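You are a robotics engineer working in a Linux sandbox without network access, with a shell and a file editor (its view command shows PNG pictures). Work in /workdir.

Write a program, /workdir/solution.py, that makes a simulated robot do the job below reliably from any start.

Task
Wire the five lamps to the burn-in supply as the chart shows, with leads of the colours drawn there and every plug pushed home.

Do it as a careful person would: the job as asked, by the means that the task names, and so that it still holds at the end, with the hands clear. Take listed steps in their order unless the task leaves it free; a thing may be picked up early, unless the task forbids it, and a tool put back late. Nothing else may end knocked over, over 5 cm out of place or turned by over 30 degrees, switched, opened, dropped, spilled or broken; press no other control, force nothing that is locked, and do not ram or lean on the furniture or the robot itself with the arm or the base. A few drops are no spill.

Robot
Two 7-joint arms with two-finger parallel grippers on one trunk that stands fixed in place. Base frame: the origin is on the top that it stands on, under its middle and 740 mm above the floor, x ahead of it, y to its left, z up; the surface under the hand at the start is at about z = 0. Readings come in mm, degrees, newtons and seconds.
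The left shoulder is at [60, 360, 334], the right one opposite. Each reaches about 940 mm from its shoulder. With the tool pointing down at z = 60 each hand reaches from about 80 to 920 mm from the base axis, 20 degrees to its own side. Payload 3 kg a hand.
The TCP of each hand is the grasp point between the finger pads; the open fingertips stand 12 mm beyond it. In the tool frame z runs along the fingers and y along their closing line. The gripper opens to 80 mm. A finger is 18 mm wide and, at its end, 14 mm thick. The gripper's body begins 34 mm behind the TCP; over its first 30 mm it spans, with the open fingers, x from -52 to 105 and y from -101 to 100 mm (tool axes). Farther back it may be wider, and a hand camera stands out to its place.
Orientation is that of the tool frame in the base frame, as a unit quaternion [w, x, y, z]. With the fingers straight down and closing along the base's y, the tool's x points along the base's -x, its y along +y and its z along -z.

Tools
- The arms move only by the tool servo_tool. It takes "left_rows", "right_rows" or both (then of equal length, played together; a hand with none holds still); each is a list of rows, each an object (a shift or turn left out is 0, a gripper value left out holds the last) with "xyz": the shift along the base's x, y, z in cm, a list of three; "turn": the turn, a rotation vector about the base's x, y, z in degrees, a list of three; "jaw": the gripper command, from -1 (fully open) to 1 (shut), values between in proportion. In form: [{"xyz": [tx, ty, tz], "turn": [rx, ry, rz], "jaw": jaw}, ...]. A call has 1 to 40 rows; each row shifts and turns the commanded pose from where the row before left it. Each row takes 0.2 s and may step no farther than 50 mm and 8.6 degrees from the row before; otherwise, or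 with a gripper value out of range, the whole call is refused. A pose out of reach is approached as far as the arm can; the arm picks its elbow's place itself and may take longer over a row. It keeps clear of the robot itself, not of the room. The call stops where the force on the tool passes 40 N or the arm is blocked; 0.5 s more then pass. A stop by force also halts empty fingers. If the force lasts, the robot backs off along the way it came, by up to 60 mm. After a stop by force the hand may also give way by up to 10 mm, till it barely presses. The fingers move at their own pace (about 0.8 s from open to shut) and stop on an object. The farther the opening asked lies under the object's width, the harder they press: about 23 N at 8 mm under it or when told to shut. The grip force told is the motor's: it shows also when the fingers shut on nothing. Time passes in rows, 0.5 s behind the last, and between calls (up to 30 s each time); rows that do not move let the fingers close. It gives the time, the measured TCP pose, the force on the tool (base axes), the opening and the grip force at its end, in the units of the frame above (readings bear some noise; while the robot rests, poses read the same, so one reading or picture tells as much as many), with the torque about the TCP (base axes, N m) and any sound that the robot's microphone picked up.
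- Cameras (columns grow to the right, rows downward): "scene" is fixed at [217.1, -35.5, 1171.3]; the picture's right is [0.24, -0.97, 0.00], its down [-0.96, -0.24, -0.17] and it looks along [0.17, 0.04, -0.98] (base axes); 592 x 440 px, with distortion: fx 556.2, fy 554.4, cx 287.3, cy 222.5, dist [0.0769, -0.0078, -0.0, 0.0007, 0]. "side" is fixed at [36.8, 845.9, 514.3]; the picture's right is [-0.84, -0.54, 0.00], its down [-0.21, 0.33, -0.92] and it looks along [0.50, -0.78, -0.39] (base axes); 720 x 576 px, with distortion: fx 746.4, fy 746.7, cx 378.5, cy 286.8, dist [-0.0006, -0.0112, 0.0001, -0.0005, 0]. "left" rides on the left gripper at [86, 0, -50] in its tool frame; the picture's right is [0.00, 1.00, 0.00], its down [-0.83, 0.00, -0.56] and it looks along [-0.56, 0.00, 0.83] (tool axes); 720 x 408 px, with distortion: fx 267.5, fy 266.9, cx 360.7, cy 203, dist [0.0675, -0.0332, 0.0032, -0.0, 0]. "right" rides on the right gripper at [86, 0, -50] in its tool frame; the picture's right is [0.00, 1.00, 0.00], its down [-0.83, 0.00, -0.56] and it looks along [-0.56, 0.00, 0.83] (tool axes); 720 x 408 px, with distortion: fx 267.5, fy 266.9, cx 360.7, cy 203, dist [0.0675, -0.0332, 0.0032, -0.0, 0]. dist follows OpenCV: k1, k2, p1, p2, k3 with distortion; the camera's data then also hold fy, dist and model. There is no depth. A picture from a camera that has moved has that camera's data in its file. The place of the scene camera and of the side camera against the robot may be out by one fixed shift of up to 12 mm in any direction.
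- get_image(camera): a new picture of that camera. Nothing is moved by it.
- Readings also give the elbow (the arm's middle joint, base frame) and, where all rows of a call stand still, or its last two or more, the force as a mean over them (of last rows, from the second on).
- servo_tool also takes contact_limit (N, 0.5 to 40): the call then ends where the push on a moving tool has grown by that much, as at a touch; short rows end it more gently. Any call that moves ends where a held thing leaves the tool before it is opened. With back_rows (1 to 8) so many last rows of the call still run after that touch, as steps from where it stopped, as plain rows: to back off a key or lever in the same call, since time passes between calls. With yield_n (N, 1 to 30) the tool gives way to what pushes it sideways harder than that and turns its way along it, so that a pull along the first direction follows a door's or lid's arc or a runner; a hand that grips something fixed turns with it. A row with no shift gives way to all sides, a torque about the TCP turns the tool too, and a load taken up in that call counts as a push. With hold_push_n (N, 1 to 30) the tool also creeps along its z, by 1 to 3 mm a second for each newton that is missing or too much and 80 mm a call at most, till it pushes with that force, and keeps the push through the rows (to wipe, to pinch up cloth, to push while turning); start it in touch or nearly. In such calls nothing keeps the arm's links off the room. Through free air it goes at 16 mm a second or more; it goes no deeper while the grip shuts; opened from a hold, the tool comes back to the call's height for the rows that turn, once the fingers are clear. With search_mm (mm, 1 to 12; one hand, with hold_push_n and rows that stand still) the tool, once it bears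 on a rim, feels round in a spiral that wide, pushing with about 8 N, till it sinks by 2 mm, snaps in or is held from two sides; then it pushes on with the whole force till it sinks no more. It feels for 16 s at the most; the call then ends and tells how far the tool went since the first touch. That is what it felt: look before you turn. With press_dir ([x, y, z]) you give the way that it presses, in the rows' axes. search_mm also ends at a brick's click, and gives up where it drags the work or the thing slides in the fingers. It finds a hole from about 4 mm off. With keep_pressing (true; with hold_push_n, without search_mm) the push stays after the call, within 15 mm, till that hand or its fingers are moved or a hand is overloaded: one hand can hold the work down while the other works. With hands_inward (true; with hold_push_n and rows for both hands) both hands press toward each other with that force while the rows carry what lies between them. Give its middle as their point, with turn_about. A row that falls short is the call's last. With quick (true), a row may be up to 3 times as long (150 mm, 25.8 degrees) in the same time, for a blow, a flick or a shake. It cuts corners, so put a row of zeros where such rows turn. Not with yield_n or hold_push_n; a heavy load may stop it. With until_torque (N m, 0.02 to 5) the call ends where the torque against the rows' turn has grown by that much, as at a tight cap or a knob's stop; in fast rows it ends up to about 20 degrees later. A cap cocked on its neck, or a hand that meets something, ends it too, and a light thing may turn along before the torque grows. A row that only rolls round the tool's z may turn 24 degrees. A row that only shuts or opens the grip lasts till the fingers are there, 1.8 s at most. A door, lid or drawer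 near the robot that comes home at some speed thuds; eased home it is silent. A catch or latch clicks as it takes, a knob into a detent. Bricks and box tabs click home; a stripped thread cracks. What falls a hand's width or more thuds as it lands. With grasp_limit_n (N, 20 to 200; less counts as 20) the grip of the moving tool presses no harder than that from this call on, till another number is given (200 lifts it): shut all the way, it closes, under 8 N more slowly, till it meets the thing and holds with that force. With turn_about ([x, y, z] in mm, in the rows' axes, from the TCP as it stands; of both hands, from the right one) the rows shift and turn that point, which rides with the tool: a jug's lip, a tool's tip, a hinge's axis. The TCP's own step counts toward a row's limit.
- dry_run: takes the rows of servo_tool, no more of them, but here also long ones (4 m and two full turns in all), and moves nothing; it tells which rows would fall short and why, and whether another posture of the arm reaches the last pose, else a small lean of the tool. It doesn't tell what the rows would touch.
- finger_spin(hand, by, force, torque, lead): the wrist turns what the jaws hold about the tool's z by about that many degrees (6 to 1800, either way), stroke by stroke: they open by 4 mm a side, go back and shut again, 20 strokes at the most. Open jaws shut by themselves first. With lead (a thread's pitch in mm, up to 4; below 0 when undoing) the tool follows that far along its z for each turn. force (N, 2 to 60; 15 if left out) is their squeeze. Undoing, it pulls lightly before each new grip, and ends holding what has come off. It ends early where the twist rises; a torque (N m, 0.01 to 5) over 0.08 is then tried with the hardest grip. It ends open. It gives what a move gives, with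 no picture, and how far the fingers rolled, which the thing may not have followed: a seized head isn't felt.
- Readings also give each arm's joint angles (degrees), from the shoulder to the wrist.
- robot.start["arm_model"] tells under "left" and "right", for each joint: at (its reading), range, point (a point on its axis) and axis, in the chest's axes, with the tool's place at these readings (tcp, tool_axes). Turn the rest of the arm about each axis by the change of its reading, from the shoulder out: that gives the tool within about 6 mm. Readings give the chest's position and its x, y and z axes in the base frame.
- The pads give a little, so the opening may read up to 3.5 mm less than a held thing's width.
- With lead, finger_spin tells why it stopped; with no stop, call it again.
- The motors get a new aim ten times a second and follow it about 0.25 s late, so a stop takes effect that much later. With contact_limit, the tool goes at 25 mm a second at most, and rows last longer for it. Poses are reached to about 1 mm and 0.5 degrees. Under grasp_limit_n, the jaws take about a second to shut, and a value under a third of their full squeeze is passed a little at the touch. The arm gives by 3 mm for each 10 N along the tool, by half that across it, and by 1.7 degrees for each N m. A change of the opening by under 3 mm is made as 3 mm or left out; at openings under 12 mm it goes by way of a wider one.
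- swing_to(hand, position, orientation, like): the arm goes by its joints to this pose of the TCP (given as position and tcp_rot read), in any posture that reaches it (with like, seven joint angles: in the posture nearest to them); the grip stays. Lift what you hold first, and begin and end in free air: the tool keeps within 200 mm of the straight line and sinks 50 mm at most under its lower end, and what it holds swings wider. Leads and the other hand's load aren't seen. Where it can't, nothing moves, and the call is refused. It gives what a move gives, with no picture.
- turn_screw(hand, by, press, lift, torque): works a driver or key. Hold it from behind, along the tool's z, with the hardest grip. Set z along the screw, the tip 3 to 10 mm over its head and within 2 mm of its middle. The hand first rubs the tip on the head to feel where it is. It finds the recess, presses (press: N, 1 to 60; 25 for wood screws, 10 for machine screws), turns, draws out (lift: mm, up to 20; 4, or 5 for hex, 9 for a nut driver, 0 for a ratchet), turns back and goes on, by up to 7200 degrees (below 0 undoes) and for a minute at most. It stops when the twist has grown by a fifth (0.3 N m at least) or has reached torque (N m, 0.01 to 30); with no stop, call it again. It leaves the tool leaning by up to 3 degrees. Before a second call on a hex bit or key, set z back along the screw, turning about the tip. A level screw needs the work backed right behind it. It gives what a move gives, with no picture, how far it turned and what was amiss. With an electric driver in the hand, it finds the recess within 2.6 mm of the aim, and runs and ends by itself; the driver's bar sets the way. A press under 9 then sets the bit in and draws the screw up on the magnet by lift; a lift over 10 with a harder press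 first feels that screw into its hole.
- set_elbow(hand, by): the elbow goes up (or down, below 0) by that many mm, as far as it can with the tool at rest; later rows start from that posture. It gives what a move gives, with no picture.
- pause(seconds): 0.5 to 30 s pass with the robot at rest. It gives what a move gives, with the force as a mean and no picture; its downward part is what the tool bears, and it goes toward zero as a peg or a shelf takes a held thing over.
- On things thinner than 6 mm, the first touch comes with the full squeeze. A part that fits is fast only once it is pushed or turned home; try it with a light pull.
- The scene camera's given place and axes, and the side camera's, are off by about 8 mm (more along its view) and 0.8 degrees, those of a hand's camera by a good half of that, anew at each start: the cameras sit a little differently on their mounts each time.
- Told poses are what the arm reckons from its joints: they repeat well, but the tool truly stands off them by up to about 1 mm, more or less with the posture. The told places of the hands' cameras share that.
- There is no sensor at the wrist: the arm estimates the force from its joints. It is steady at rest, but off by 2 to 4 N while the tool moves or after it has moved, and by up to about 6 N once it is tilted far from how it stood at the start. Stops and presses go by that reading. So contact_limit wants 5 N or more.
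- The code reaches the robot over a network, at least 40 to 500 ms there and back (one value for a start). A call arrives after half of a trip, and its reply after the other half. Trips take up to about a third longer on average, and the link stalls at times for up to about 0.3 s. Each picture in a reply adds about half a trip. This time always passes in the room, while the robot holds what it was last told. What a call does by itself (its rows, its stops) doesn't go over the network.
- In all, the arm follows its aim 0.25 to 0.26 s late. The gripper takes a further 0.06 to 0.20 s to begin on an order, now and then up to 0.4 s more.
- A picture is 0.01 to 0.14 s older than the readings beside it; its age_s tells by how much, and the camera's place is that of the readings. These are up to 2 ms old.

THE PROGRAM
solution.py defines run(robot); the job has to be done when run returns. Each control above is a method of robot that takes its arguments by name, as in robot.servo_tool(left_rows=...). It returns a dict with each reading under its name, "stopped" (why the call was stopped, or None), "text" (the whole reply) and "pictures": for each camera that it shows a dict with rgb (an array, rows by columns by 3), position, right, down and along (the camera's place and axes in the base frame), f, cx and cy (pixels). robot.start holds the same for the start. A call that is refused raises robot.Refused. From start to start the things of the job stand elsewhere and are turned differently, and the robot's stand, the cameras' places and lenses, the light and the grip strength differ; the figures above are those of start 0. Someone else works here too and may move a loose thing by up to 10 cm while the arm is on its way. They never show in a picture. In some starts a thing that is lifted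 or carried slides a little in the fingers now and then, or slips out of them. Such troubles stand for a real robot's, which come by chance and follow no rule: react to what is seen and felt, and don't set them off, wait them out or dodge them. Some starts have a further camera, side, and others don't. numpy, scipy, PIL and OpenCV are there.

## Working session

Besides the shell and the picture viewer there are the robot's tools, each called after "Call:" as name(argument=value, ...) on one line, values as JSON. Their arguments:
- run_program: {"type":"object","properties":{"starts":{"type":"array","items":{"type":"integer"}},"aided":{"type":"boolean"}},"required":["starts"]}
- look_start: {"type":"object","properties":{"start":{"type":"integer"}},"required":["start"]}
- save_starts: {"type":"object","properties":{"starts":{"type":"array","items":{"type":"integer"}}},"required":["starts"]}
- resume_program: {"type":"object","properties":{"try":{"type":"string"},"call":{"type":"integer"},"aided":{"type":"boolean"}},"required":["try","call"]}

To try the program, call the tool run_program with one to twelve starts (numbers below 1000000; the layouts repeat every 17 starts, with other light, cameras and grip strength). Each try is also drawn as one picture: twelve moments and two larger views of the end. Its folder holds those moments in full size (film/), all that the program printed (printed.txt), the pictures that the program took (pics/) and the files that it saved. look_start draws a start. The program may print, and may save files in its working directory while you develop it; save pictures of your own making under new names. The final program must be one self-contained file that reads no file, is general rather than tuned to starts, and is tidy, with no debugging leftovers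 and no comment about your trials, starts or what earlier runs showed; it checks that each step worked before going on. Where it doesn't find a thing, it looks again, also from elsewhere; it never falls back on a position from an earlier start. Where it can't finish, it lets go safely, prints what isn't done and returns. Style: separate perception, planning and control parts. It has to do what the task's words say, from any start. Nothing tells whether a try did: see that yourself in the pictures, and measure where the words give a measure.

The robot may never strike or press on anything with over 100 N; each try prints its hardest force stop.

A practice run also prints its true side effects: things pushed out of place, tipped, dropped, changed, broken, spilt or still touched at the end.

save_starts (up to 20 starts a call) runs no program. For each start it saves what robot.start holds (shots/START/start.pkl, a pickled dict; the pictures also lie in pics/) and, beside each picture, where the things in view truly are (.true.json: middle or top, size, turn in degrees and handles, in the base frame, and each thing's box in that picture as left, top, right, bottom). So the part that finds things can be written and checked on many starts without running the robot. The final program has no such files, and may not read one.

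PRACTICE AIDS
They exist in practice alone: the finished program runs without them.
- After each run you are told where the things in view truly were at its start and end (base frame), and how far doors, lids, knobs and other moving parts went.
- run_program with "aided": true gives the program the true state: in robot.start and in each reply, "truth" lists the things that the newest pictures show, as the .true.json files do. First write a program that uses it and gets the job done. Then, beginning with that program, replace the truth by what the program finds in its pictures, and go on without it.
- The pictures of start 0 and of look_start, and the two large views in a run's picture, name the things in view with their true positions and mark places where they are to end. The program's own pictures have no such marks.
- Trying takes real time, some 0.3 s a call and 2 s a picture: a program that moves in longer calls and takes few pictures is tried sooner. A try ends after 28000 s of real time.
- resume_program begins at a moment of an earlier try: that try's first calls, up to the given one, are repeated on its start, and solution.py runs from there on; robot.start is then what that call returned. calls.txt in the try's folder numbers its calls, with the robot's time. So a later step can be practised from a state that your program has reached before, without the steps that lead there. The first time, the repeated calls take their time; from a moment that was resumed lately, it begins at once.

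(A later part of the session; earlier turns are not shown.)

```bash
cd /workdir; ls; ls runs 2>/dev/null | tail -20; wc -l src/*.py; cat dev/lg.sh
```

```text
dev
pics
runs
shots
solution.py
src
start0
v
009_start0
009_start1
010_start0
010_start2
010_start4
011_start1
011_start2
011_start4
011_start9
012_start9
013_start1
013_start15
013_start4
013_start9
014_start1
014_start10
014_start3
014_start5
014_start8
014_start9
  145 src/00_head.py
   66 src/10_view.py
   73 src/11_supply.py
   55 src/12_chart.py
   91 src/13_leads.py
   73 src/14_scene.py
  392 src/20_plan.py
  118 src/30_arms.py
  306 src/40_job.py
 1319 total
#!/bin/bash
# compact log: lg.sh run
grep -E -v '^  #|^ scene' /workdir/runs/$1/log.txt > /dev/null
grep -E '^ (connect|tow)|^  close|pushed|^[A-Za-z]|stopped|out of reach|heard|REFUSED|swing|fall short' /workdir/runs/$1/log.txt | grep -v 'it sank and bears again' | grep -v ' swing ' | sed -E 's/stops so far: [0-9]+, the hardest at [0-9]+ N//; s/, pitch=0.0//g; s/, opening=28.0//; s/, ahead=0.0//' | sed -E 's/Hold\(colour=//; s/pose=Pose\(xyz=array//; s/Pose\(xyz=array//; s/, place=array\([^)]*\)//; s/, plug=Plug\([^)]*\)[^)]*\)//; s/, plug=None//; s/([0-9]\.[0-9])[0-9]+/\1/g; s/hand=//; s/ +/ /g; s/F=\[[^]]*\] //' | cut -c1-${2:-210}
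```

```bash
cd /workdir; cat src/40_job.py
```

```text
class GiveUp(Exception):
    """The job cannot go on."""


class Job:
    """Runs the work: look, take a plug, push it home, check, and so on till all ten are in."""

    def __init__(self, robot):
        self.arms = Arms(robot)
        self.plan = None
        self.last_hand = "left"

    def view_from(self, hand, pose):
        self.arms.travel(hand, pose, opening=80)
        return self.arms.look(hand)

    def study(self):
        """Find and read the chart, find the supply, and fit both cameras to it."""
        chart, wiring = self.study_chart()
        supply, supplies = self.find_supply(), {}
        for hand in HANDS:
            self.arms.mounts[hand], supplies[hand] = self.calibrate(hand, supply)
            self.last_hand = hand
        self.plan = Planner(supplies, chart, wiring)

    def study_chart(self):
        for pose in (pose_at(400, 340, 380, 0, -22), pose_at(330, 250, 400, 0, -15), pose_at(450, 450, 380, 0, -22),
                     pose_at(380, 0, 400, 0, -22), pose_at(330, -200, 400, -20, -22)):
            view = self.view_from("left", pose)
            chart = find_chart(view)
            wiring = chart and read_chart(view, chart)
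            if wiring:
                return chart, wiring
        raise GiveUp("the chart could not be read")

    def find_supply(self):
        for pose in (pose_at(430, 0, 380, 0, 15), pose_at(430, -150, 400, 0, 10), pose_at(520, 150, 420, 0, 10)):
            supply = find_supply(self.view_from("left", pose))
            if supply:
                return supply
        raise GiveUp("the supply was not found")

    def calibrate(self, hand, supply):
        pictures, side = [], SIDE[hand]
        self.arms.travel(hand, Pose(supply.world([-50, -40 * side, TRAVEL_HEIGHT]), supply.yaw), opening=80)
        for views in (((-50, 0, 175, 0, -15), (-40, 70, 150, -35, -10), (-55, 0, 90, 0, 0), (-50, -60, 150, 10, -10)),
                      ((-70, -30, 120, 0, -10), (-30, -90, 170, 20, -5), (-40, 20, 140, -20, 0))):
            for x, y, z, yaw, pitch in views:
                pose = Pose(supply.world([x, y * side, z]), supply.yaw + yaw * side, pitch)
                while reach_margin(hand, pose) < 15:
                    pose = pose.shifted(-10 * side * supply.axes[:, 1])
                self.arms.move(hand, pose)
                pictures.append(self.arms.look(hand).picture)
            result = calibrate(pictures, supply)
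            if result:
                return result
        raise GiveUp("the supply's sockets were not found")

    def survey(self, wide=False):
        """Map the table in front of the supply and on both sides of it."""
        maps = []
        for hand in (self.last_hand, other(self.last_hand)):
            maps += [TableMap(self.view_from(hand, pose), low, high, 1.5, self.plan.solids())
                     for pose, low, high in self.plan.lookouts(hand, not maps, wide)]
            self.arms.park(hand)
        return Scene(maps, self.plan.supply)

    def close_look(self, hand, height):
        place = self.arms.aim[hand].xyz
        table = TableMap(self.arms.look(hand), place - 120, place + 120, 0.8, self.plan.solids(), height)
        return Scene([table], self.plan.supply)

    def aim_at(self, hold, exact):
        """Hover over a hold and look at it again from close by. Gives the hold as it is seen now, or None."""
        arms, hand, colour = self.arms, hold.hand, hold.colour
        if not arms.travel(hand, hold.pose.at_height(LOOK_HEIGHT), opening=80):
            return None
        for _ in range(3):
            hover = arms.aim[hand]
            if hold.plug:
                scene = self.close_look(hand, PLUG_RADIUS)
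                plug = min(scene.plugs_of(colour), key=lambda plug: np.linalg.norm(plug.xyz - hold.place), default=None)
                seen = plug and self.plan.grasp(scene, plug, hand, exact)
            else:
                seen = self.plan.pinch(self.close_look(hand, 2.0), colour, hand, hold.place, hold.yaw, hold.pose.pitch)
            print("  close", seen)
            if not seen or seen.cost > WORST_GRASP or abs(seen.pose.yaw - hover.yaw) > 60:
                return None
            hold = seen._replace(ahead=hold.ahead)
            if np.linalg.norm((hold.pose.xyz - hover.xyz)[:2]) < 30 and abs(hold.pose.yaw - hover.yaw) < 15:
                return hold
            if not arms.move(hand, hold.pose.at_height(LOOK_HEIGHT)):
                return None
        return None

    def touch_down(self, hand, pose):
        self.arms.move(hand, pose.shifted(5 * UP), contact_limit=8)
        if not self.arms.move(hand, pose, contact_limit=6, stride=0.8):
            self.arms.move(hand, self.arms.aim[hand].shifted(1.2 * UP))

    def shut_on(self, hold):
        """Lower the fingers round a hold and shut them. Tells whether they hold what they should."""
        arms, hand = self.arms, hold.hand
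        if arms.move(hand, hold.pose.shifted(65 * UP), hold.pose.shifted(18 * UP), opening=hold.opening, stride=25):
            self.touch_down(hand, hold.pose if hold.plug else hold.pose.shifted(-3.5 * UP))
            arms.move(hand, opening=0, rest=4)
            for _ in range(2):
                if hold.plug and arms.opening(hand) > 13.7:
                    print("   shut again", arms.opening(hand))
                    arms.move(hand, opening=GRASP_OPENING, rest=2)
                    arms.move(hand, opening=0, rest=4)
            if self.holds(hold):
                return True
        self.let_go(hand)
        return False

    def take(self, hold, exact):
        """Take a loose plug or a cable. Gives the hold as taken, or None."""
        self.last_hand = hold.hand
        seen = self.aim_at(hold, exact)
        if seen and self.shut_on(seen):
            return seen
        self.plan.failures.append(hold)
        return None

    def take_seated(self, hold):
        """Take hold of a plug in its socket. Tells whether one is there."""
        self.last_hand = hold.hand
        return self.arms.travel(hold.hand, hold.pose.shifted(65 * UP), opening=hold.opening) and self.shut_on(hold)

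    def holds(self, hold):
        low, high = (12.0, 14.6) if hold.plug else (1.5, 4.4)
        return low < self.arms.opening(hold.hand) < high

    def carry(self, hold, poses):
        """Lift gently, in case the lead is caught, and go on through the poses. Tells whether the hold is kept."""
        arms, hand = self.arms, hold.hand
        top = next(index for index, pose in enumerate(poses) if pose.xyz[2] > max(pose.xyz[2] for pose in poses) - 1)
        lifted = arms.move(hand, *poses[:top + 1], contact_limit=SNAG_FORCE) and self.holds(hold)
        return lifted and arms.move(hand, *poses[top + 1:], stride=22) and self.holds(hold)

    def let_go(self, hand, back=0.0):
        self.arms.move(hand, opening=GRASP_OPENING, rest=3)
        clear = self.arms.aim[hand].shifted(-back * heading(self.arms.aim[hand].yaw))
        self.arms.move(hand, clear, clear.shifted(60 * UP), stride=20)

    def lay(self, hold, way):
        """Carry what is held along a way that ends on the table, and leave it there."""
        self.plan.on_top = hold.colour
        if self.carry(hold, [*way[:-1], way[-1].shifted(18 * UP)]):
            self.touch_down(hold.hand, way[-1])
            self.let_go(hold.hand)
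            return True
        return False

    def set_down(self, scene, hold):
        """Get rid of a hold that could not be brought to its end."""
        arms, hand = self.arms, hold.hand
        self.plan.failures.append(hold)
        if self.holds(hold):
            layings = self.plan.layings(hold, arms.aim[hand], self.plan.landings(scene, hold.colour))
            way = next((way for _, _, way in islice(layings, 8) if arms.can(hand, *way)), None)
            if way and self.lay(hold, way):
                return
        if self.holds(hold):
            arms.move(hand, arms.aim[hand].at_height(GRASP_HEIGHT + 5), contact_limit=8)
        self.let_go(hand)

    def move_lead(self, scene, hold, landing):
        """Lay a lead out afresh, so that a plug of it can be grasped."""
        print(" tow", hold, landing)
        taken = self.take(hold, exact=False)
        if taken:
            way = self.plan.laying_way(taken, self.arms.aim[hold.hand], landing)
            if not (way and self.lay(taken, way)):
                print("FAILED lay", hold.colour)
                self.set_down(scene, taken)

    def rock(self, hand, seat, snaps):
        """Press a plug that jams in its socket's mouth, and tilt it up and down about that till it snaps in."""
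        arms, axis = self.arms, heading(seat.yaw)
        mouth = seat.xyz + (PLUG_FRONT + GRASP_BEHIND) * axis - (GRASP_HEIGHT - PLUG_RADIUS) * UP
        for pitch in (0, -7, -14, -21, 0, 7):
            if arms.heard["snap"] == snaps:
                start = arms.aim[hand]
                tilted = start._replace(pitch=pitch)
                arms.press(hand, axis, 22, tilted._replace(xyz=mouth + tilted.axes @ start.axes.T @ (start.xyz - mouth)),
                           spin=1.5, rest=4)
                print("   pushed again", pitch)

    def push_home(self, hold):
        """Feel the held plug into its socket. Tells whether it snapped in."""
        arms, hand = self.arms, hold.hand
        seat = self.plan.seat(hand, hold.colour)
        axis, snaps = heading(seat.yaw), arms.heard["snap"]
        if not arms.move(hand, seat.shifted(-STAND_OFF * axis), stride=15):
            return False
        arms.look(hand)
        for up in (0, 5, -4):
            if not (arms.move(hand, seat.shifted(up * UP - (PIN + 4) * axis), stride=10) and self.holds(hold)):
                break
            arms.press(hand, axis, 20, rest=3, search_mm=5)
            entered = (arms.position(hand) - seat.xyz) @ axis > -7.5
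            if entered:
                self.rock(hand, seat, snaps)
            miss = Frame(*seat.xyz[:2], seat.yaw).local(arms.position(hand)) - seat.xyz[2] * UP
            print("   pushed", hold.colour, hand, np.round(miss, 1), arms.heard["snap"] - snaps)
            if arms.heard["snap"] > snaps:
                return True
            arms.move(hand, arms.aim[hand].shifted(-(PIN + 6 + miss[0]) * axis), stride=10)
            if entered:
                break
        arms.move(hand, seat.shifted(-STAND_OFF * axis), stride=10)
        return False

    def deliver(self, scene, hold, spot):
        """Bring a held plug to its socket and push it home."""
        end = hold.colour, self.plan.next_row(hold.colour)
        self.plan.on_top = hold.colour
        if spot is not None:
            self.plan.used_spots.append((hold.colour, spot))
        if self.carry(hold, self.plan.carry_way(hold, spot)) and self.push_home(hold):
            self.plan.plugged.append(end)
            self.let_go(hold.hand, back=15)
        else:
            print("FAILED", *end)
            self.set_down(scene, hold)

    def connect(self, scene, hold, spot):
        print(" connect", hold, self.plan.next_row(hold.colour), spot)
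        taken = self.take(hold, exact=True)
        if taken:
            self.arms.look(hold.hand)
            self.deliver(scene, taken, spot)

    def unplug(self, scene, colour):
        """Pull out a lead whose loose plug is out of reach, and lay it out afresh by its other one."""
        row = next(row for row in SOCKETS if (colour, row) in self.plan.plugged)
        print("UNPLUG", colour, row)
        hold, pops = self.plan.seated_hold(colour, row), self.arms.heard["pop"]
        if self.take_seated(hold):
            self.arms.move(hold.hand, self.plan.seat(hold.hand, colour, STAND_OFF, row=row), stride=5)
            self.arms.heard["pop"] = pops
            self.plan.plugged.remove((colour, row))
            self.set_down(scene, hold._replace(pose=hold.pose.at_height(GRASP_HEIGHT)))

    def reseat(self, end):
        """Feel whether a plug is still in its socket, and press it home. Tells whether it had come loose."""
        hold, snaps = self.plan.seated_hold(*end), self.arms.heard["snap"]
        if not self.take_seated(hold):
            self.plan.plugged.remove(end)
            return True
        self.arms.press(hold.hand, heading(hold.yaw), 22, rest=6)
        self.let_go(hold.hand, back=15)
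        return self.arms.heard["snap"] > snaps

    def inspect(self):
        """Look whether the plugs are still in, and feel for as many more loose ones as were heard to pop."""
        plan, hand = self.plan, self.last_hand
        pops = self.arms.heard.pop("pop", 0)
        view = self.view_from(hand, Pose(plan.supply.world([65, 0, 330]), plan.supply.yaw, 25))
        cover = {(colour, row): seat_cover(view, plan.supplies[hand], row, plan.wiring[colour][row], colour)
                 for colour, row in plan.plugged}
        print("inspect", pops, [round(value, 2) for value in cover.values()])
        for end in sorted(cover, key=cover.get):
            if cover[end] < 0.1:
                plan.plugged.remove(end)
                pops -= 1
            elif cover[end] < 0.4 or pops > 0:
                pops -= self.reseat(end)

    def step(self):
        """Look at the table and do the most promising thing."""
        plan = self.plan
        for wide, worst in ((False, FAIR_GRASP), (True, WORST_GRASP)):
            scene = self.survey(wide)
            print(" scene", [(p.colour, *np.round(p.xyz[:2]).tolist(), round(p.yaw), round(p.score, 2), len(scene.cable_of(p))) for p in scene.plugs])
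            for _, hold, way, spot, landing in islice(plan.tasks(scene, worst), 60):
                if self.arms.can(hold.hand, *self.arms.way_to(hold.hand, hold.pose), *way):
                    return self.move_lead(scene, hold, landing) if landing else self.connect(scene, hold, spot)
        stuck = [colour for colour in plan.wanted() if plan.anchor(colour) is not None]
        if not stuck:
            raise GiveUp("no way was found to take the remaining leads")
        return self.unplug(scene, stuck[0])

    def work(self):
        self.study()
        for steps in range(MOST_STEPS):
            if self.arms.heard["pop"] or not self.plan.wanted():
                self.inspect()
            if not self.plan.wanted() and not self.arms.heard["pop"]:
                print("done in", steps)
                return
            if self.plan.wanted():
                self.step()
        raise GiveUp("too many attempts failed")


def run(robot):
    job = Job(robot)
    try:
        job.work()
    except GiveUp as trouble:
        print("Not done:", trouble, job.plan and job.plan.undone())
    for hand in HANDS:
        job.arms.park(hand)
```

```bash
cd /workdir; cat src/00_head.py src/20_plan.py
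```

```text
"""Wire the five lamps to the burn-in supply as the chart shows."""
import re
from collections import Counter, namedtuple
from heapq import merge
from itertools import chain, islice, product

import cv2
import numpy as np
from scipy.optimize import least_squares, minimize
from scipy.ndimage import map_coordinates
from scipy.spatial import ConvexHull, cKDTree
from scipy.spatial.transform import Rotation

HANDS = ("left", "right")
SIDE = {"left": 1, "right": -1}
COLOURS = ("red", "orange", "green", "blue", "black")
HUES = np.array([0.0, -28.0, -145.0, 103.0])
EDGE_SATURATIONS = (0.55, 0.6, 0.36, 0.63)
UP, NOWHERE = np.array([0.0, 0.0, 1.0]), np.zeros((0, 3))
FINGERTIP_FROM_CAMERA = np.array([0.0, 28.0, 94.0])
FINGERS_DOWN = np.diag([-1.0, 1.0, -1.0])

SOCKET_PITCH = 65.0
SOCKETS = {
    "supply": np.array([[0.0, SOCKET_PITCH * (2 - i), 40.0] for i in range(5)]),
    "lamp": np.array([[80.0, SOCKET_PITCH * (2 - i), 98.0] for i in range(5)]),
}
SOCKET_RADIUS = 7.0
LENS_X, LENS_Z, LENS_RADIUS = 109.0, 132.0, 19.0
CHART_LEAN, CHART_PITCH, CHART_TILES = np.radians(28.0), 66.7, 229.0
CHART_STUBS = {"lamp": 191.0, "supply": 86.0}
PLUG_RADIUS, PLUG_FRONT, PLUG_BACK, PLUG_END, PIN = 7.0, 14.0, 12.0, 24.0, 10.0
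CABLE_LENGTH, SHADOW_WIDTH, TRACE_STEP = 400.0, 6.0, 6.0

SHOULDER, WRIST = np.array([60.0, 360.0, 334.0]), 210.0
GRASP_OPENING, GRASP_HEIGHT, GRASP_BEHIND = 28.0, 14.5, 2.0
CLEARANCE, STAND_OFF = 4.0, 26.0
FAIR_GRASP, WORST_GRASP, MOVING_COST = 4.0, 6.5, 2.0
HANG_HEIGHT, HANG_BEHIND, TOW_HEIGHT = 440.0, 55.0, 110.0
LOOK_HEIGHT, OVER_LAMPS, TRAVEL_HEIGHT, SHOULDER_BERTH = 110.0, 180.0, 320.0, 330.0
SNAG_FORCE, MOST_STEPS = 12.0, 30
PINCH_PITCHES = (0.0, -15.0, 18.0, 32.0)


def other(hand):
    return HANDS[1 - HANDS.index(hand)]


def turn(axis, degrees):
    c, s = np.cos(np.radians(degrees)), np.sin(np.radians(degrees))
    return np.array([[c, -s, 0], [s, c, 0], [0, 0, 1]] if axis == "z" else [[c, 0, s], [0, 1, 0], [-s, 0, c]])


def heading(yaw):
    return np.array([np.cos(np.radians(yaw)), np.sin(np.radians(yaw)), 0.0])


def bearing(vector):
    return float(np.degrees(np.arctan2(vector[1], vector[0])))


def wrap(degrees):
    return (degrees + 180.0) % 360.0 - 180.0


class Frame:
    """A frame standing on the table: an origin and a turn about the vertical."""

    def __init__(self, x, y, yaw):
        self.origin, self.yaw = np.array([x, y, 0.0]), yaw
        self.axes = turn("z", yaw)

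    def world(self, points):
        return np.asarray(points, float) @ self.axes.T + self.origin

    def local(self, points):
        return (np.asarray(points, float) - self.origin) @ self.axes


class Pose(namedtuple("Pose", "xyz yaw pitch", defaults=(0.0, 0.0))):
    """A hand's pose."""

    @property
    def axes(self):
        return turn("z", self.yaw) @ turn("y", self.pitch) @ FINGERS_DOWN

    def shifted(self, shift):
        return self._replace(xyz=np.asarray(self.xyz, float) + shift)

    def at_height(self, z):
        return self._replace(xyz=np.array([self.xyz[0], self.xyz[1], z]))


def pose_at(x, y, z, yaw=0.0, pitch=0.0):
    return Pose(np.array([x, y, z], float), yaw, pitch)


def box(low, high):
    return np.array([[x, y, z] for x in (low[0], high[0]) for y in (low[1], high[1]) for z in (low[2], high[2])], float)


class Solid:
    """A convex obstacle."""

    def __init__(self, corners):
        planes = np.unique(ConvexHull(corners).equations.round(5), axis=0).astype(np.float32)
        self.normals, self.offsets = planes[:, :3], planes[:, 3]

    def clearance(self, points):
        return (np.asarray(points, np.float32) @ self.normals.T + self.offsets).max(axis=-1)

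    def hides(self, eye, points, margin):
        """Which of the points lie behind the solid, or in it, as seen from the eye."""
        enter, leave = np.zeros(points.shape[:-1]), np.ones(points.shape[:-1])
        for normal, offset in zip(self.normals, self.offsets - margin):
            near, far = eye @ normal + offset, points @ normal + offset
            crossing = near / np.where(far == near, 1e-9, near - far)
            if near > 0:
                enter = np.maximum(enter, np.where(far < near, crossing, 2.0))
            else:
                leave = np.minimum(leave, np.where(far > near, crossing, 1.0))
        return enter <= leave


def supply_solids(supply):
    parts = [((0, -173, 0), (171, 173, 69)), ((79, -161, 69), (141, 161, 135)),
             ((17, -199, 0), (45, 199, 12)), ((125, -199, 0), (153, 199, 12))]
    return [Solid(supply.world(box(*part))) for part in parts]


def on_chart(along, up):
    """A point of the chart's face, in the chart's frame."""
    along, up = np.broadcast_arrays(along, up)
    return np.stack([up * np.sin(CHART_LEAN), along, up * np.cos(CHART_LEAN)], -1)


def chart_solid(chart):
    sides = np.array([-178.0, 246.0])
    return Solid(chart.world(np.vstack([on_chart(sides, 0.0), on_chart(sides, 303.0), on_chart(sides, 0.0) + [195, 0, 0]])))


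ROBOT_SOLIDS = [Solid(box((-90, -70, 0), (70, 70, 600)))] + [
    Solid(box((-100, 360 * side - 105, 0), (140, 360 * side + 100, 400))) for side in (1, -1)]


class Hold(namedtuple("Hold", "colour hand pose opening cost place yaw plug ahead", defaults=(0.0,))):
    """A hand's hold on what lies at a place, along a yaw: a plug, or a cable with the nearer plug so far ahead."""


Task = namedtuple("Task", "cost hold way spot landing")
VARIANTS = sorted((abs(aside) / 20 + abs(skew) / 15, aside, skew)
                  for aside in (0, 8, -8, 16, -16, 25, -25) for skew in (0, 12, -12, 24, -24))


def lattice(xs, ys, zs):
    return np.array([[x, y, z] for x in xs for y in ys for z in zs], float)


HAND_POINTS = np.vstack([
    lattice((-30, 0, 30), np.linspace(-101, 101, 11), (-34, -70, -135)),
    lattice((-52,), (-40, 0, 40), (-36, -70, -110)),
    lattice((55, 80, 105), (-18, 18), (-34, -70)),
    [70 * heading(yaw) - z * UP for yaw in range(0, 360, 45) for z in (170, 250)]])


def hand_clearance(poses, solids, opening=GRASP_OPENING):
    """For each pose, how far the hand stays from the solids."""
    half = opening / 2
    shape = np.vstack([HAND_POINTS, lattice((-9, 9), (-half - 14, -half, half, half + 14), (11, -8)),
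                       lattice((-11, 11), (-half - 26, half + 26), (-22,))])
    points = np.array([shape @ pose.axes.T + pose.xyz for pose in poses]).reshape(-1, len(shape), 3)
    return np.min([solid.clearance(points).min(axis=1) for solid in solids], axis=0)


def from_shoulder(hand, pose):
    """Range, bearing and height of the wrist from the shoulder."""
    offset = pose.xyz - WRIST * pose.axes[:, 2] - SHOULDER * [1, SIDE[hand], 1]
    return np.hypot(*offset[:2]), bearing(offset), offset[2]


def wound(hand, pose):
    """The same pose, with its yaw counted the way round that this wrist can turn."""
    azimuth = from_shoulder(hand, pose)[1]
    return pose._replace(yaw=azimuth + SIDE[hand] * (wrap(SIDE[hand] * (pose.yaw - azimuth) + 45) - 45))


def reach_margin(hand, pose):
    """Roughly by how many mm a pose, and the way down to it, lie within the arm's range."""
    distance, azimuth, height = from_shoulder(hand, pose)
    twist = SIDE[hand] * (wound(hand, pose).yaw - azimuth)
    folded = np.hypot(max(distance - 88, 0), max(height, 0)) - 192
    stretched = 700 - np.hypot(distance - 88, max(abs(height), 150))
    across = np.interp(distance, [450, 650], [85, 72]) + SIDE[hand] * azimuth
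    return min(folded, distance - 200, stretched, 2 * (twist + 200), 2 * (105 - twist), 8 * across, 4 * (95 - abs(azimuth)))


def arc(hand, start, goal):
    """Poses from start to goal that go round the shoulder and not across it."""
    shoulder = SHOULDER * [1, SIDE[hand], 0]
    first, last = (np.array([np.hypot(*(pose.xyz - shoulder)[:2]), bearing(pose.xyz - shoulder), pose.xyz[2],
                             pose.yaw, pose.pitch]) for pose in (start, goal))
    count = int(max(np.linalg.norm(goal.xyz - start.xyz) / 110, abs(goal.yaw - start.yaw) / 31)) + 1
    return [Pose(shoulder + distance * heading(azimuth) + z * UP, yaw, pitch)
            for distance, azimuth, z, yaw, pitch in np.linspace(first, last, count + 1)[1:]]


def ascent(hand, pose, height):
    """Poses that rise from a pose to a height, bearing away from the other arm's shoulder near the top."""
    away = (pose.xyz - SHOULDER * [1, -SIDE[hand], 1]) * [1, 1, 0]
    lack = SHOULDER_BERTH - np.linalg.norm(away)
    if lack <= 0 or height <= OVER_LAMPS:
        return [pose.at_height(height)]
    clear = pose.shifted(lack * away / np.linalg.norm(away))
    return [pose.at_height(max(OVER_LAMPS, pose.xyz[2])), clear.at_height(max(OVER_LAMPS + 60, pose.xyz[2])), clear.at_height(height)]


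def crowding(pose, opening, marks):
    """How many marks lie where the fingers would come down and close."""
    local = Frame(*pose.xyz[:2], pose.yaw).local(marks)
    return int(((np.abs(local[:, 0]) < 13) & (np.abs(local[:, 1]) < opening / 2 + 16)).sum())


def grasp_pose(xyz, yaw):
    return Pose(np.r_[(xyz - GRASP_BEHIND * heading(yaw))[:2], GRASP_HEIGHT], yaw)


def pinch_pose(xyz, yaw, pitch):
    """The pose in which the fingers' lowest edge stands just over the table at a place."""
    tip = np.array([8.0 * np.sign(pitch), 0.0, 12.0])
    return Pose(np.r_[xyz[:2], 1.0] - Pose(xyz, yaw, pitch).axes @ tip, yaw, pitch)


def outline(plug):
    along = line(plug.xyz - PLUG_BACK * heading(plug.yaw), plug.xyz + 20 * heading(plug.yaw), 3.0)
    return np.vstack([along + side * heading(plug.yaw + 90) for side in (-5, 5)])


def bend_side(scene, plug):
    """1 where the lead bends round to the plug's left, -1 where to its right."""
    local = Frame(*plug.xyz[:2], plug.yaw).local(scene.cable_of(plug))
    steps = np.diff(local[:, :2], axis=0)
    if len(steps) < 40:
        return np.sign(np.median(Frame(*plug.xyz[:2], plug.yaw).local(scene.marks[plug.colour])[:, 1]))
    return -np.sign(np.sum(wrap(np.diff([bearing(step) for step in steps]))[20:45]))


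class Planner:
    """Chooses what to take hold of and where to put it."""

    def __init__(self, supplies, chart, wiring):
        self.supplies, self.wiring = supplies, wiring
        self.supply = supplies["left"]
        self.fixed = supply_solids(self.supply) + [chart_solid(chart)] + ROBOT_SOLIDS
        self.in_socket = {(colour, row): Solid(self.supply.world(self.socket(colour, row) + box((-42, -9, -9), (0, 9, 9))))
                          for colour in COLOURS for row in SOCKETS}
        self.plugged = []
        self.failures = []
        self.used_spots = []
        self.on_top = None

    def socket(self, colour, row):
        return SOCKETS[row][self.wiring[colour][row]]

    def solids(self):
        return self.fixed + [self.in_socket[end] for end in self.plugged]

    def next_row(self, colour):
        return "lamp" if (colour, "supply") in self.plugged else "supply"

    def undone(self):
        return [colour for colour in COLOURS if any((colour, row) not in self.plugged for row in SOCKETS)]

    def blockers(self, colour):
        """The other leads whose supply sockets are still empty and lie under this one's finished loop."""
        first, last = sorted(self.wiring[colour].values())
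        return [lead for lead in COLOURS if lead != colour and (lead, "supply") not in self.plugged
                and first <= self.wiring[lead]["supply"] <= last]

    def wanted(self):
        """The leads to choose from now.

        A lamp's cable would hang in the way of the supply sockets under it, so these are filled first.
        Apart from that, a lead that is begun is finished before others are.
        """
        begun = [colour for colour in self.undone() if self.anchor(colour) is not None]
        ready = [colour for colour in begun if self.next_row(colour) == "supply" or not self.blockers(colour)]
        return ready or sorted({lead for colour in begun for lead in self.blockers(colour)}) or self.undone()

    def delay(self, scene, colour):
        """The cost of doing this lead before the others."""
        if self.anchor(colour) is not None:
            return -3.0 * (colour == self.on_top)
        x, y, _ = self.supply.local(scene.marks[colour]).T
        in_the_way = np.sum((x > -170) & (x < 0) & (np.abs(y) < 215)) > 60
        return 1.0 * len(self.blockers(colour)) - 6 * in_the_way - 4 * (colour == self.on_top)

    def anchor(self, colour):
        """Where the cable leaves the lead's plugged end, or None."""
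        for row in SOCKETS:
            if (colour, row) in self.plugged:
                return self.supply.world(self.socket(colour, row) - [PLUG_FRONT + PLUG_END, 0, 0])
        return None

    def seat(self, hand, colour, back=0.0, up=0.0, row=None):
        """The hand's pose with a plug of the lead home, the next one if no row is given; or so far back and up."""
        offset = [-PLUG_FRONT - GRASP_BEHIND - back, 0, GRASP_HEIGHT - PLUG_RADIUS + up]
        supply = self.supplies[hand]
        return Pose(supply.world(self.socket(colour, row or self.next_row(colour)) + offset), supply.yaw)

    def seated_hold(self, colour, row):
        """A hold on a plug that is in its socket."""
        hand = max(HANDS, key=lambda hand: reach_margin(hand, self.seat(hand, colour, STAND_OFF, row=row)))
        pose = self.seat(hand, colour, row=row)
        return Hold(colour, hand, pose, GRASP_OPENING, 0.0, pose.xyz, pose.yaw, Plug(colour, pose.xyz, pose.yaw, 1.0))

    def hands_for(self, colour):
        return [hand for hand in HANDS if reach_margin(hand, self.seat(hand, colour, STAND_OFF)) > 0]

    def lookouts(self, hand, front, wide):
        """Poses from which a hand surveys its side of the table, each with the corners of the patch that it maps."""
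        (x, y, _), side = self.supply.origin, SIDE[hand]
        stops = [(pose_at(x - 60, y, 380, 0, 25), (60, y - 420), (x + 60, y + 420))] if front else []
        stops.append((pose_at(x + 50, y + 350 * side, 380, -90 * side, 20),
                      (100, y + 390 * side - 240), (730, y + 390 * side + 240)))
        if wide:
            stops.append((pose_at(x + 260, y + 250 * side, 380, 0, 25), (x, y + 250 * side - 300), (780, y + 250 * side + 300)))
            stops.append((pose_at(x + 50, y + 560 * side, 380, -90 * side, 25),
                          (60, y + 570 * side - 160), (730, y + 570 * side + 160)))
        return stops

    def bad_luck(self, hand, place):
        """How often a hold near this place has failed."""
        return sum((1.0 if hand == hold.hand else 0.5) for hold in self.failures
                   if np.linalg.norm((hold.place - place)[:2]) < 15)

    def ease(self, poses, hands, opening=GRASP_OPENING):
        """For each pose, by roughly how many mm the best of the hands can take it."""
        reach = [max(reach_margin(hand, pose) for hand in hands) for pose in poses]
        return np.minimum(reach, hand_clearance(poses, self.solids(), opening) - CLEARANCE)

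    def hold_at(self, scene, colour, hand, square, place, plug=None, exact=False):
        """The best hold on what lies at a place, or None. Where the square pose has no room, wide-open fingers
        come down askew or off to a side, and turn it or draw it along as they shut."""
        solids, best = self.solids(), None
        if reach_margin(hand, square) < -30 or hand_clearance([square], solids)[0] < -35:
            return None
        bodies = np.vstack([NOWHERE] + [outline(other) for other in scene.plugs if other is not plug])
        own = scene.marks[colour]
        marks = np.vstack([scene.others(colour), own[np.abs(Frame(*place[:2], square.yaw).local(own)[:, 1]) > 12]])
        for cost, aside, skew in VARIANTS:
            if best and best.cost < cost or exact and cost > 1.25:
                break
            pose = wound(hand, square._replace(yaw=square.yaw + skew).shifted(aside * heading(square.yaw + skew + 90)))
            opening = min(GRASP_OPENING + 2 * abs(aside) + abs(skew) / 3, 79)
            reach = reach_margin(hand, pose)
            if reach < 0 or crowding(pose, opening, bodies):
                continue
            room = hand_clearance([pose], solids, opening)[0] - CLEARANCE
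            if room > 0:
                clutter = crowding(pose, opening, marks)
                cost += (min(clutter / 5, 3) if plug else clutter / 3) + max(0, 1 - reach / 50) + max(0, 0.5 - room / 20)
                if not best or cost < best.cost:
                    best = Hold(colour, hand, pose, opening, cost, place, square.yaw, plug)
        return best and best._replace(cost=best.cost + 3 * self.bad_luck(hand, place))

    def grasp(self, scene, plug, hand, exact):
        """The best hold on a plug, or None. One that is to push the plug home has to be exact."""
        hold = self.hold_at(scene, plug.colour, hand, grasp_pose(plug.xyz, plug.yaw), plug.xyz, plug, exact)
        return hold and hold._replace(cost=hold.cost + 4 * (1 - plug.score))

    def pinch(self, scene, colour, hand, near, yaw, pitch):
        """The best hold on a lead's cable where it passes nearest to a place, or None."""
        piece = scene.piece(colour, near)
        if not piece:
            return None
        middle, along, blur = piece
        hold = self.hold_at(scene, colour, hand, pinch_pose(middle, yaw + wrap(2 * (along - yaw)) / 2, pitch), middle)
        return hold and hold._replace(cost=hold.cost + 1 + abs(pitch) / 25 + 4 * max(0, blur - 0.15))

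    def grasps(self, scene, colour):
        """Holds on a lead's loose plugs that the same hand can then push home, the best first."""
        free, holds = self.anchor(colour) is None, []
        for plug in scene.plugs_of(colour)[:2 if free else 1]:
            against_bend = free and bend_side(scene, plug) * self.socket(colour, "supply")[1] < 0
            options = [self.grasp(scene, plug, hand, True) for hand in self.hands_for(colour)]
            holds += [hold._replace(cost=hold.cost + 0.5 * against_bend) for hold in options if hold]
        return sorted(holds, key=lambda hold: hold.cost)

    def over_obstacle(self, points, margin):
        return any((solid.clearance(points * [1, 1, 0] + PLUG_RADIUS * UP) < margin).any() for solid in self.fixed)

    def hanging_pose(self, spot):
        """The hand's pose that hangs a lead's free plug over a spot."""
        return Pose(np.r_[spot[:2] + HANG_BEHIND * heading(self.supply.yaw)[:2], HANG_HEIGHT], self.supply.yaw)

    def parking(self, scene, hold):
        """Spots on which to lay the free plug of a lead whose other one goes to the supply, the best first.

        The cable is laid nearly taut, as a slack one curls up and draws the plug back.
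        """
        socket = self.socket(hold.colour, "supply") * [0, 1, 0] + PLUG_RADIUS * UP
        tail, front = self.supply.world(socket + [[-38, 0, 0], [-120, 0, 0]])
        marks, side = cKDTree(scene.others(hold.colour)), bend_side(scene, hold.plug)
        plugs = cKDTree(np.array([plug.xyz for plug in scene.plugs if plug.colour != hold.colour]).reshape(-1, 3))
        loose = cKDTree(np.vstack([NOWHERE] + [scene.marks[colour] for colour in self.undone() if colour != hold.colour]))
        waits, ranked = bool(self.blockers(hold.colour)), []
        for angle, length in product(np.arange(60.0, 301.0, 5.0), (340.0, 290.0, 240.0)):
            spot = tail + length * heading(self.supply.yaw + angle)
            if reach_margin(hold.hand, self.hanging_pose(spot)) < 0 or self.over_obstacle(line(spot, front), 20):
                continue
            way = heading(bearing(spot - front))
            landings = [grasp_pose(spot - short * way, bearing(way)) for short in (15, 45, 80)]
            ease = np.minimum(self.ease(landings, HANDS), 40)
            room = np.minimum(marks.query([pose.xyz for pose in landings])[0], 60)
            lane = min(plugs.query(line(spot, front))[0].min(), 50)
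            natural = side * np.sin(np.radians(angle)) > 0
            used = sum(colour == hold.colour and np.linalg.norm(spot - old) < 120 for colour, old in self.used_spots)
            covers = loose.query(line(spot, front))[0].min() < 15
            ranked.append((2 * ease.mean() + room.mean() + lane + 30 * natural + 0.5 * length - 60 * used
                           - (80 if waits else 15) * covers, spot))
        return [spot for _, spot in sorted(ranked, key=lambda pair: -pair[0])]

    def carry_way(self, hold, spot):
        """Poses that bring a held plug over its socket, laying the other one on the spot, if any, on the way."""
        hand, over = hold.hand, self.seat(hold.hand, hold.colour, STAND_OFF, 60)
        if spot is None:
            top = hold.pose.at_height(130)
            return [top, *arc(hand, top, over)]
        rise, hanging = ascent(hand, hold.pose, HANG_HEIGHT), self.hanging_pose(spot)
        down = hanging.at_height(HANG_HEIGHT - 80)
        return [*rise, *arc(hand, rise[-1], hanging), down, *arc(hand, down, over)]

    def connections(self, scene, colour, worst):
        """Tasks that take a plug of this lead to its socket, the best first."""
        for hold in self.grasps(scene, colour):
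            spots = self.parking(scene, hold)[:4] if self.anchor(colour) is None else []
            for spot in spots or [None]:
                way = self.carry_way(hold, spot)
                if hold.cost < worst and hand_clearance(way, self.fixed).min() > 0:
                    yield Task(hold.cost, hold, [*way, self.seat(hold.hand, colour, STAND_OFF)], spot, None)

    def handles(self, scene, colour):
        """Holds by which a lead can be laid elsewhere: on a loose plug, or on the cable near one."""
        free = self.anchor(colour) is None
        holds = [self.grasp(scene, plug, hand, False) for plug in scene.plugs_of(colour)[:2 if free else 1] for hand in HANDS]
        for piece in filter(None, (scene.piece(colour, place) for place in thinned(scene.marks[colour], 16.0))):
            middle, yaw, _ = piece
            length, yaw = min((scene.length_to_plug(colour, middle, way), way) for way in (yaw, yaw + 180))
            doubt = length > CABLE_LENGTH * 0.6
            if length < 45 or length > 160 and not free:
                continue
            for hand, sign, pitch in product(HANDS, (1, -1), PINCH_PITCHES):
                hold = self.pinch(scene, colour, hand, middle, yaw + 90 - 90 * sign, pitch)
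                if hold:
                    holds.append(hold._replace(ahead=sign * (60.0 if doubt else length),
                                               cost=hold.cost + (3 if doubt else length / 100)))
        return sorted(filter(None, holds), key=lambda hold: hold.cost)

    def landings(self, scene, colour):
        """Poses in which a loose plug of this lead would lie well to be grasped, each with its worth."""
        anchor = self.anchor(colour)
        if anchor is None:
            poses = [pose_at(x, y, PLUG_RADIUS, yaw) for x in range(200, 601, 50)
                     for y in range(-650, 651, 50) for yaw in range(-180, 180, 30)]
            roots = [pose.xyz - 300 * heading(pose.yaw) for pose in poses]
        else:
            tail = anchor * [1, 1, 0] + PLUG_RADIUS * UP
            front = self.supply.world([-120, self.supply.local(tail)[1], PLUG_RADIUS])
            spots = [tail + length * heading(self.supply.yaw + angle)
                     for angle in range(60, 301, 10) for length in (320, 280, 240)]
            poses, roots = [Pose(spot, bearing(spot - front)) for spot in spots], [front] * len(spots)
        ease = self.ease([grasp_pose(pose.xyz, pose.yaw) for pose in poses], self.hands_for(colour))
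        marks = cKDTree(scene.others(colour))
        plugs = cKDTree(np.array([plug.xyz for plug in scene.plugs if plug.colour != colour]).reshape(-1, 3))
        found = []
        for pose, root, margin in zip(poses, roots, ease):
            lane = line(pose.xyz, root)
            if margin > 0 and scene.seen(pose.xyz[None])[0] and not self.over_obstacle(lane, 20):
                gaps = marks.query(lane)[0]
                found.append((2 * min(margin, 40) + 1.5 * min(gaps[0], 50) + min(plugs.query(lane)[0].min(), 40)
                              - 2 * (gaps < 15).sum(), pose))
        return found

    def laying_way(self, hold, start, landing):
        """Poses that lift a hold and lay the lead out so that its nearer plug comes down at the landing; or None."""
        hand, slack, way = hold.hand, abs(hold.ahead), heading(landing.yaw)
        goal = wound(hand, Pose(np.r_[(landing.xyz - slack * way)[:2], hold.pose.xyz[2] + (1 if hold.plug else 4)],
                                landing.yaw + 180 * (hold.ahead < 0), hold.pose.pitch))
        dangling = goal.shifted(0.9 * max(slack - 60, 0) * way + max(slack, 40) * UP)
        anchor = self.anchor(hold.colour)
        if anchor is None:
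            height = max(HANG_HEIGHT - slack, dangling.xyz[2])
            over = dangling.shifted(-0.8 * (height - dangling.xyz[2]) * way).at_height(height)
        else:
            over = dangling.at_height(max(dangling.xyz[2], TOW_HEIGHT))
        if min(reach_margin(hand, pose) for pose in (over, dangling, goal)) < 10:
            return None
        rise = ascent(hand, start, over.xyz[2])
        poses = [*rise, *arc(hand, rise[-1], over), *arc(hand, over, dangling), goal]
        if anchor is not None:
            tether = max(CABLE_LENGTH - slack - 20, np.linalg.norm(start.xyz - anchor) + 15)
            if max(np.linalg.norm(pose.xyz - anchor) for pose in poses) > tether:
                return None
        return poses if hand_clearance(poses[1:], self.solids()).min() > 0 else None

    def layings(self, hold, start, landings):
        """Landings with the ways to them, the best first."""
        def worth(entry):
            value, pose = entry
            twist = wound(hold.hand, pose._replace(yaw=pose.yaw + 180 * (hold.ahead < 0))).yaw - start.yaw
            return value - 0.05 * np.linalg.norm(pose.xyz - start.xyz) - 0.15 * abs(twist)

        for entry in sorted(landings, key=worth, reverse=True):
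            way = self.laying_way(hold, start, entry[1])
            if way:
                yield worth(entry), entry[1], way

    def moves(self, scene, colour, worst):
        """Tasks that lay this lead out afresh, the best first."""
        holds = [hold for hold in self.handles(scene, colour) if hold.cost < worst + 1]
        landings = self.landings(scene, colour) if holds else []
        for first in range(0, min(len(holds), 48), 12):
            options = [(25 * hold.cost - worth, Task(hold.cost + MOVING_COST, hold, way, None, landing))
                       for hold in holds[first:first + 12]
                       for worth, landing, way in islice(self.layings(hold, hold.pose, landings), 2)]
            yield from (task for _, task in sorted(options, key=lambda option: option[0]))

    def tasks(self, scene, worst):
        """What can be done now, the most promising first."""
        def ranked(colour):
            delay = self.delay(scene, colour)
            for task in chain(self.connections(scene, colour, worst), self.moves(scene, colour, worst)):
                yield task._replace(cost=task.cost + delay)

        return merge(*map(ranked, self.wanted()), key=lambda task: task.cost)
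```

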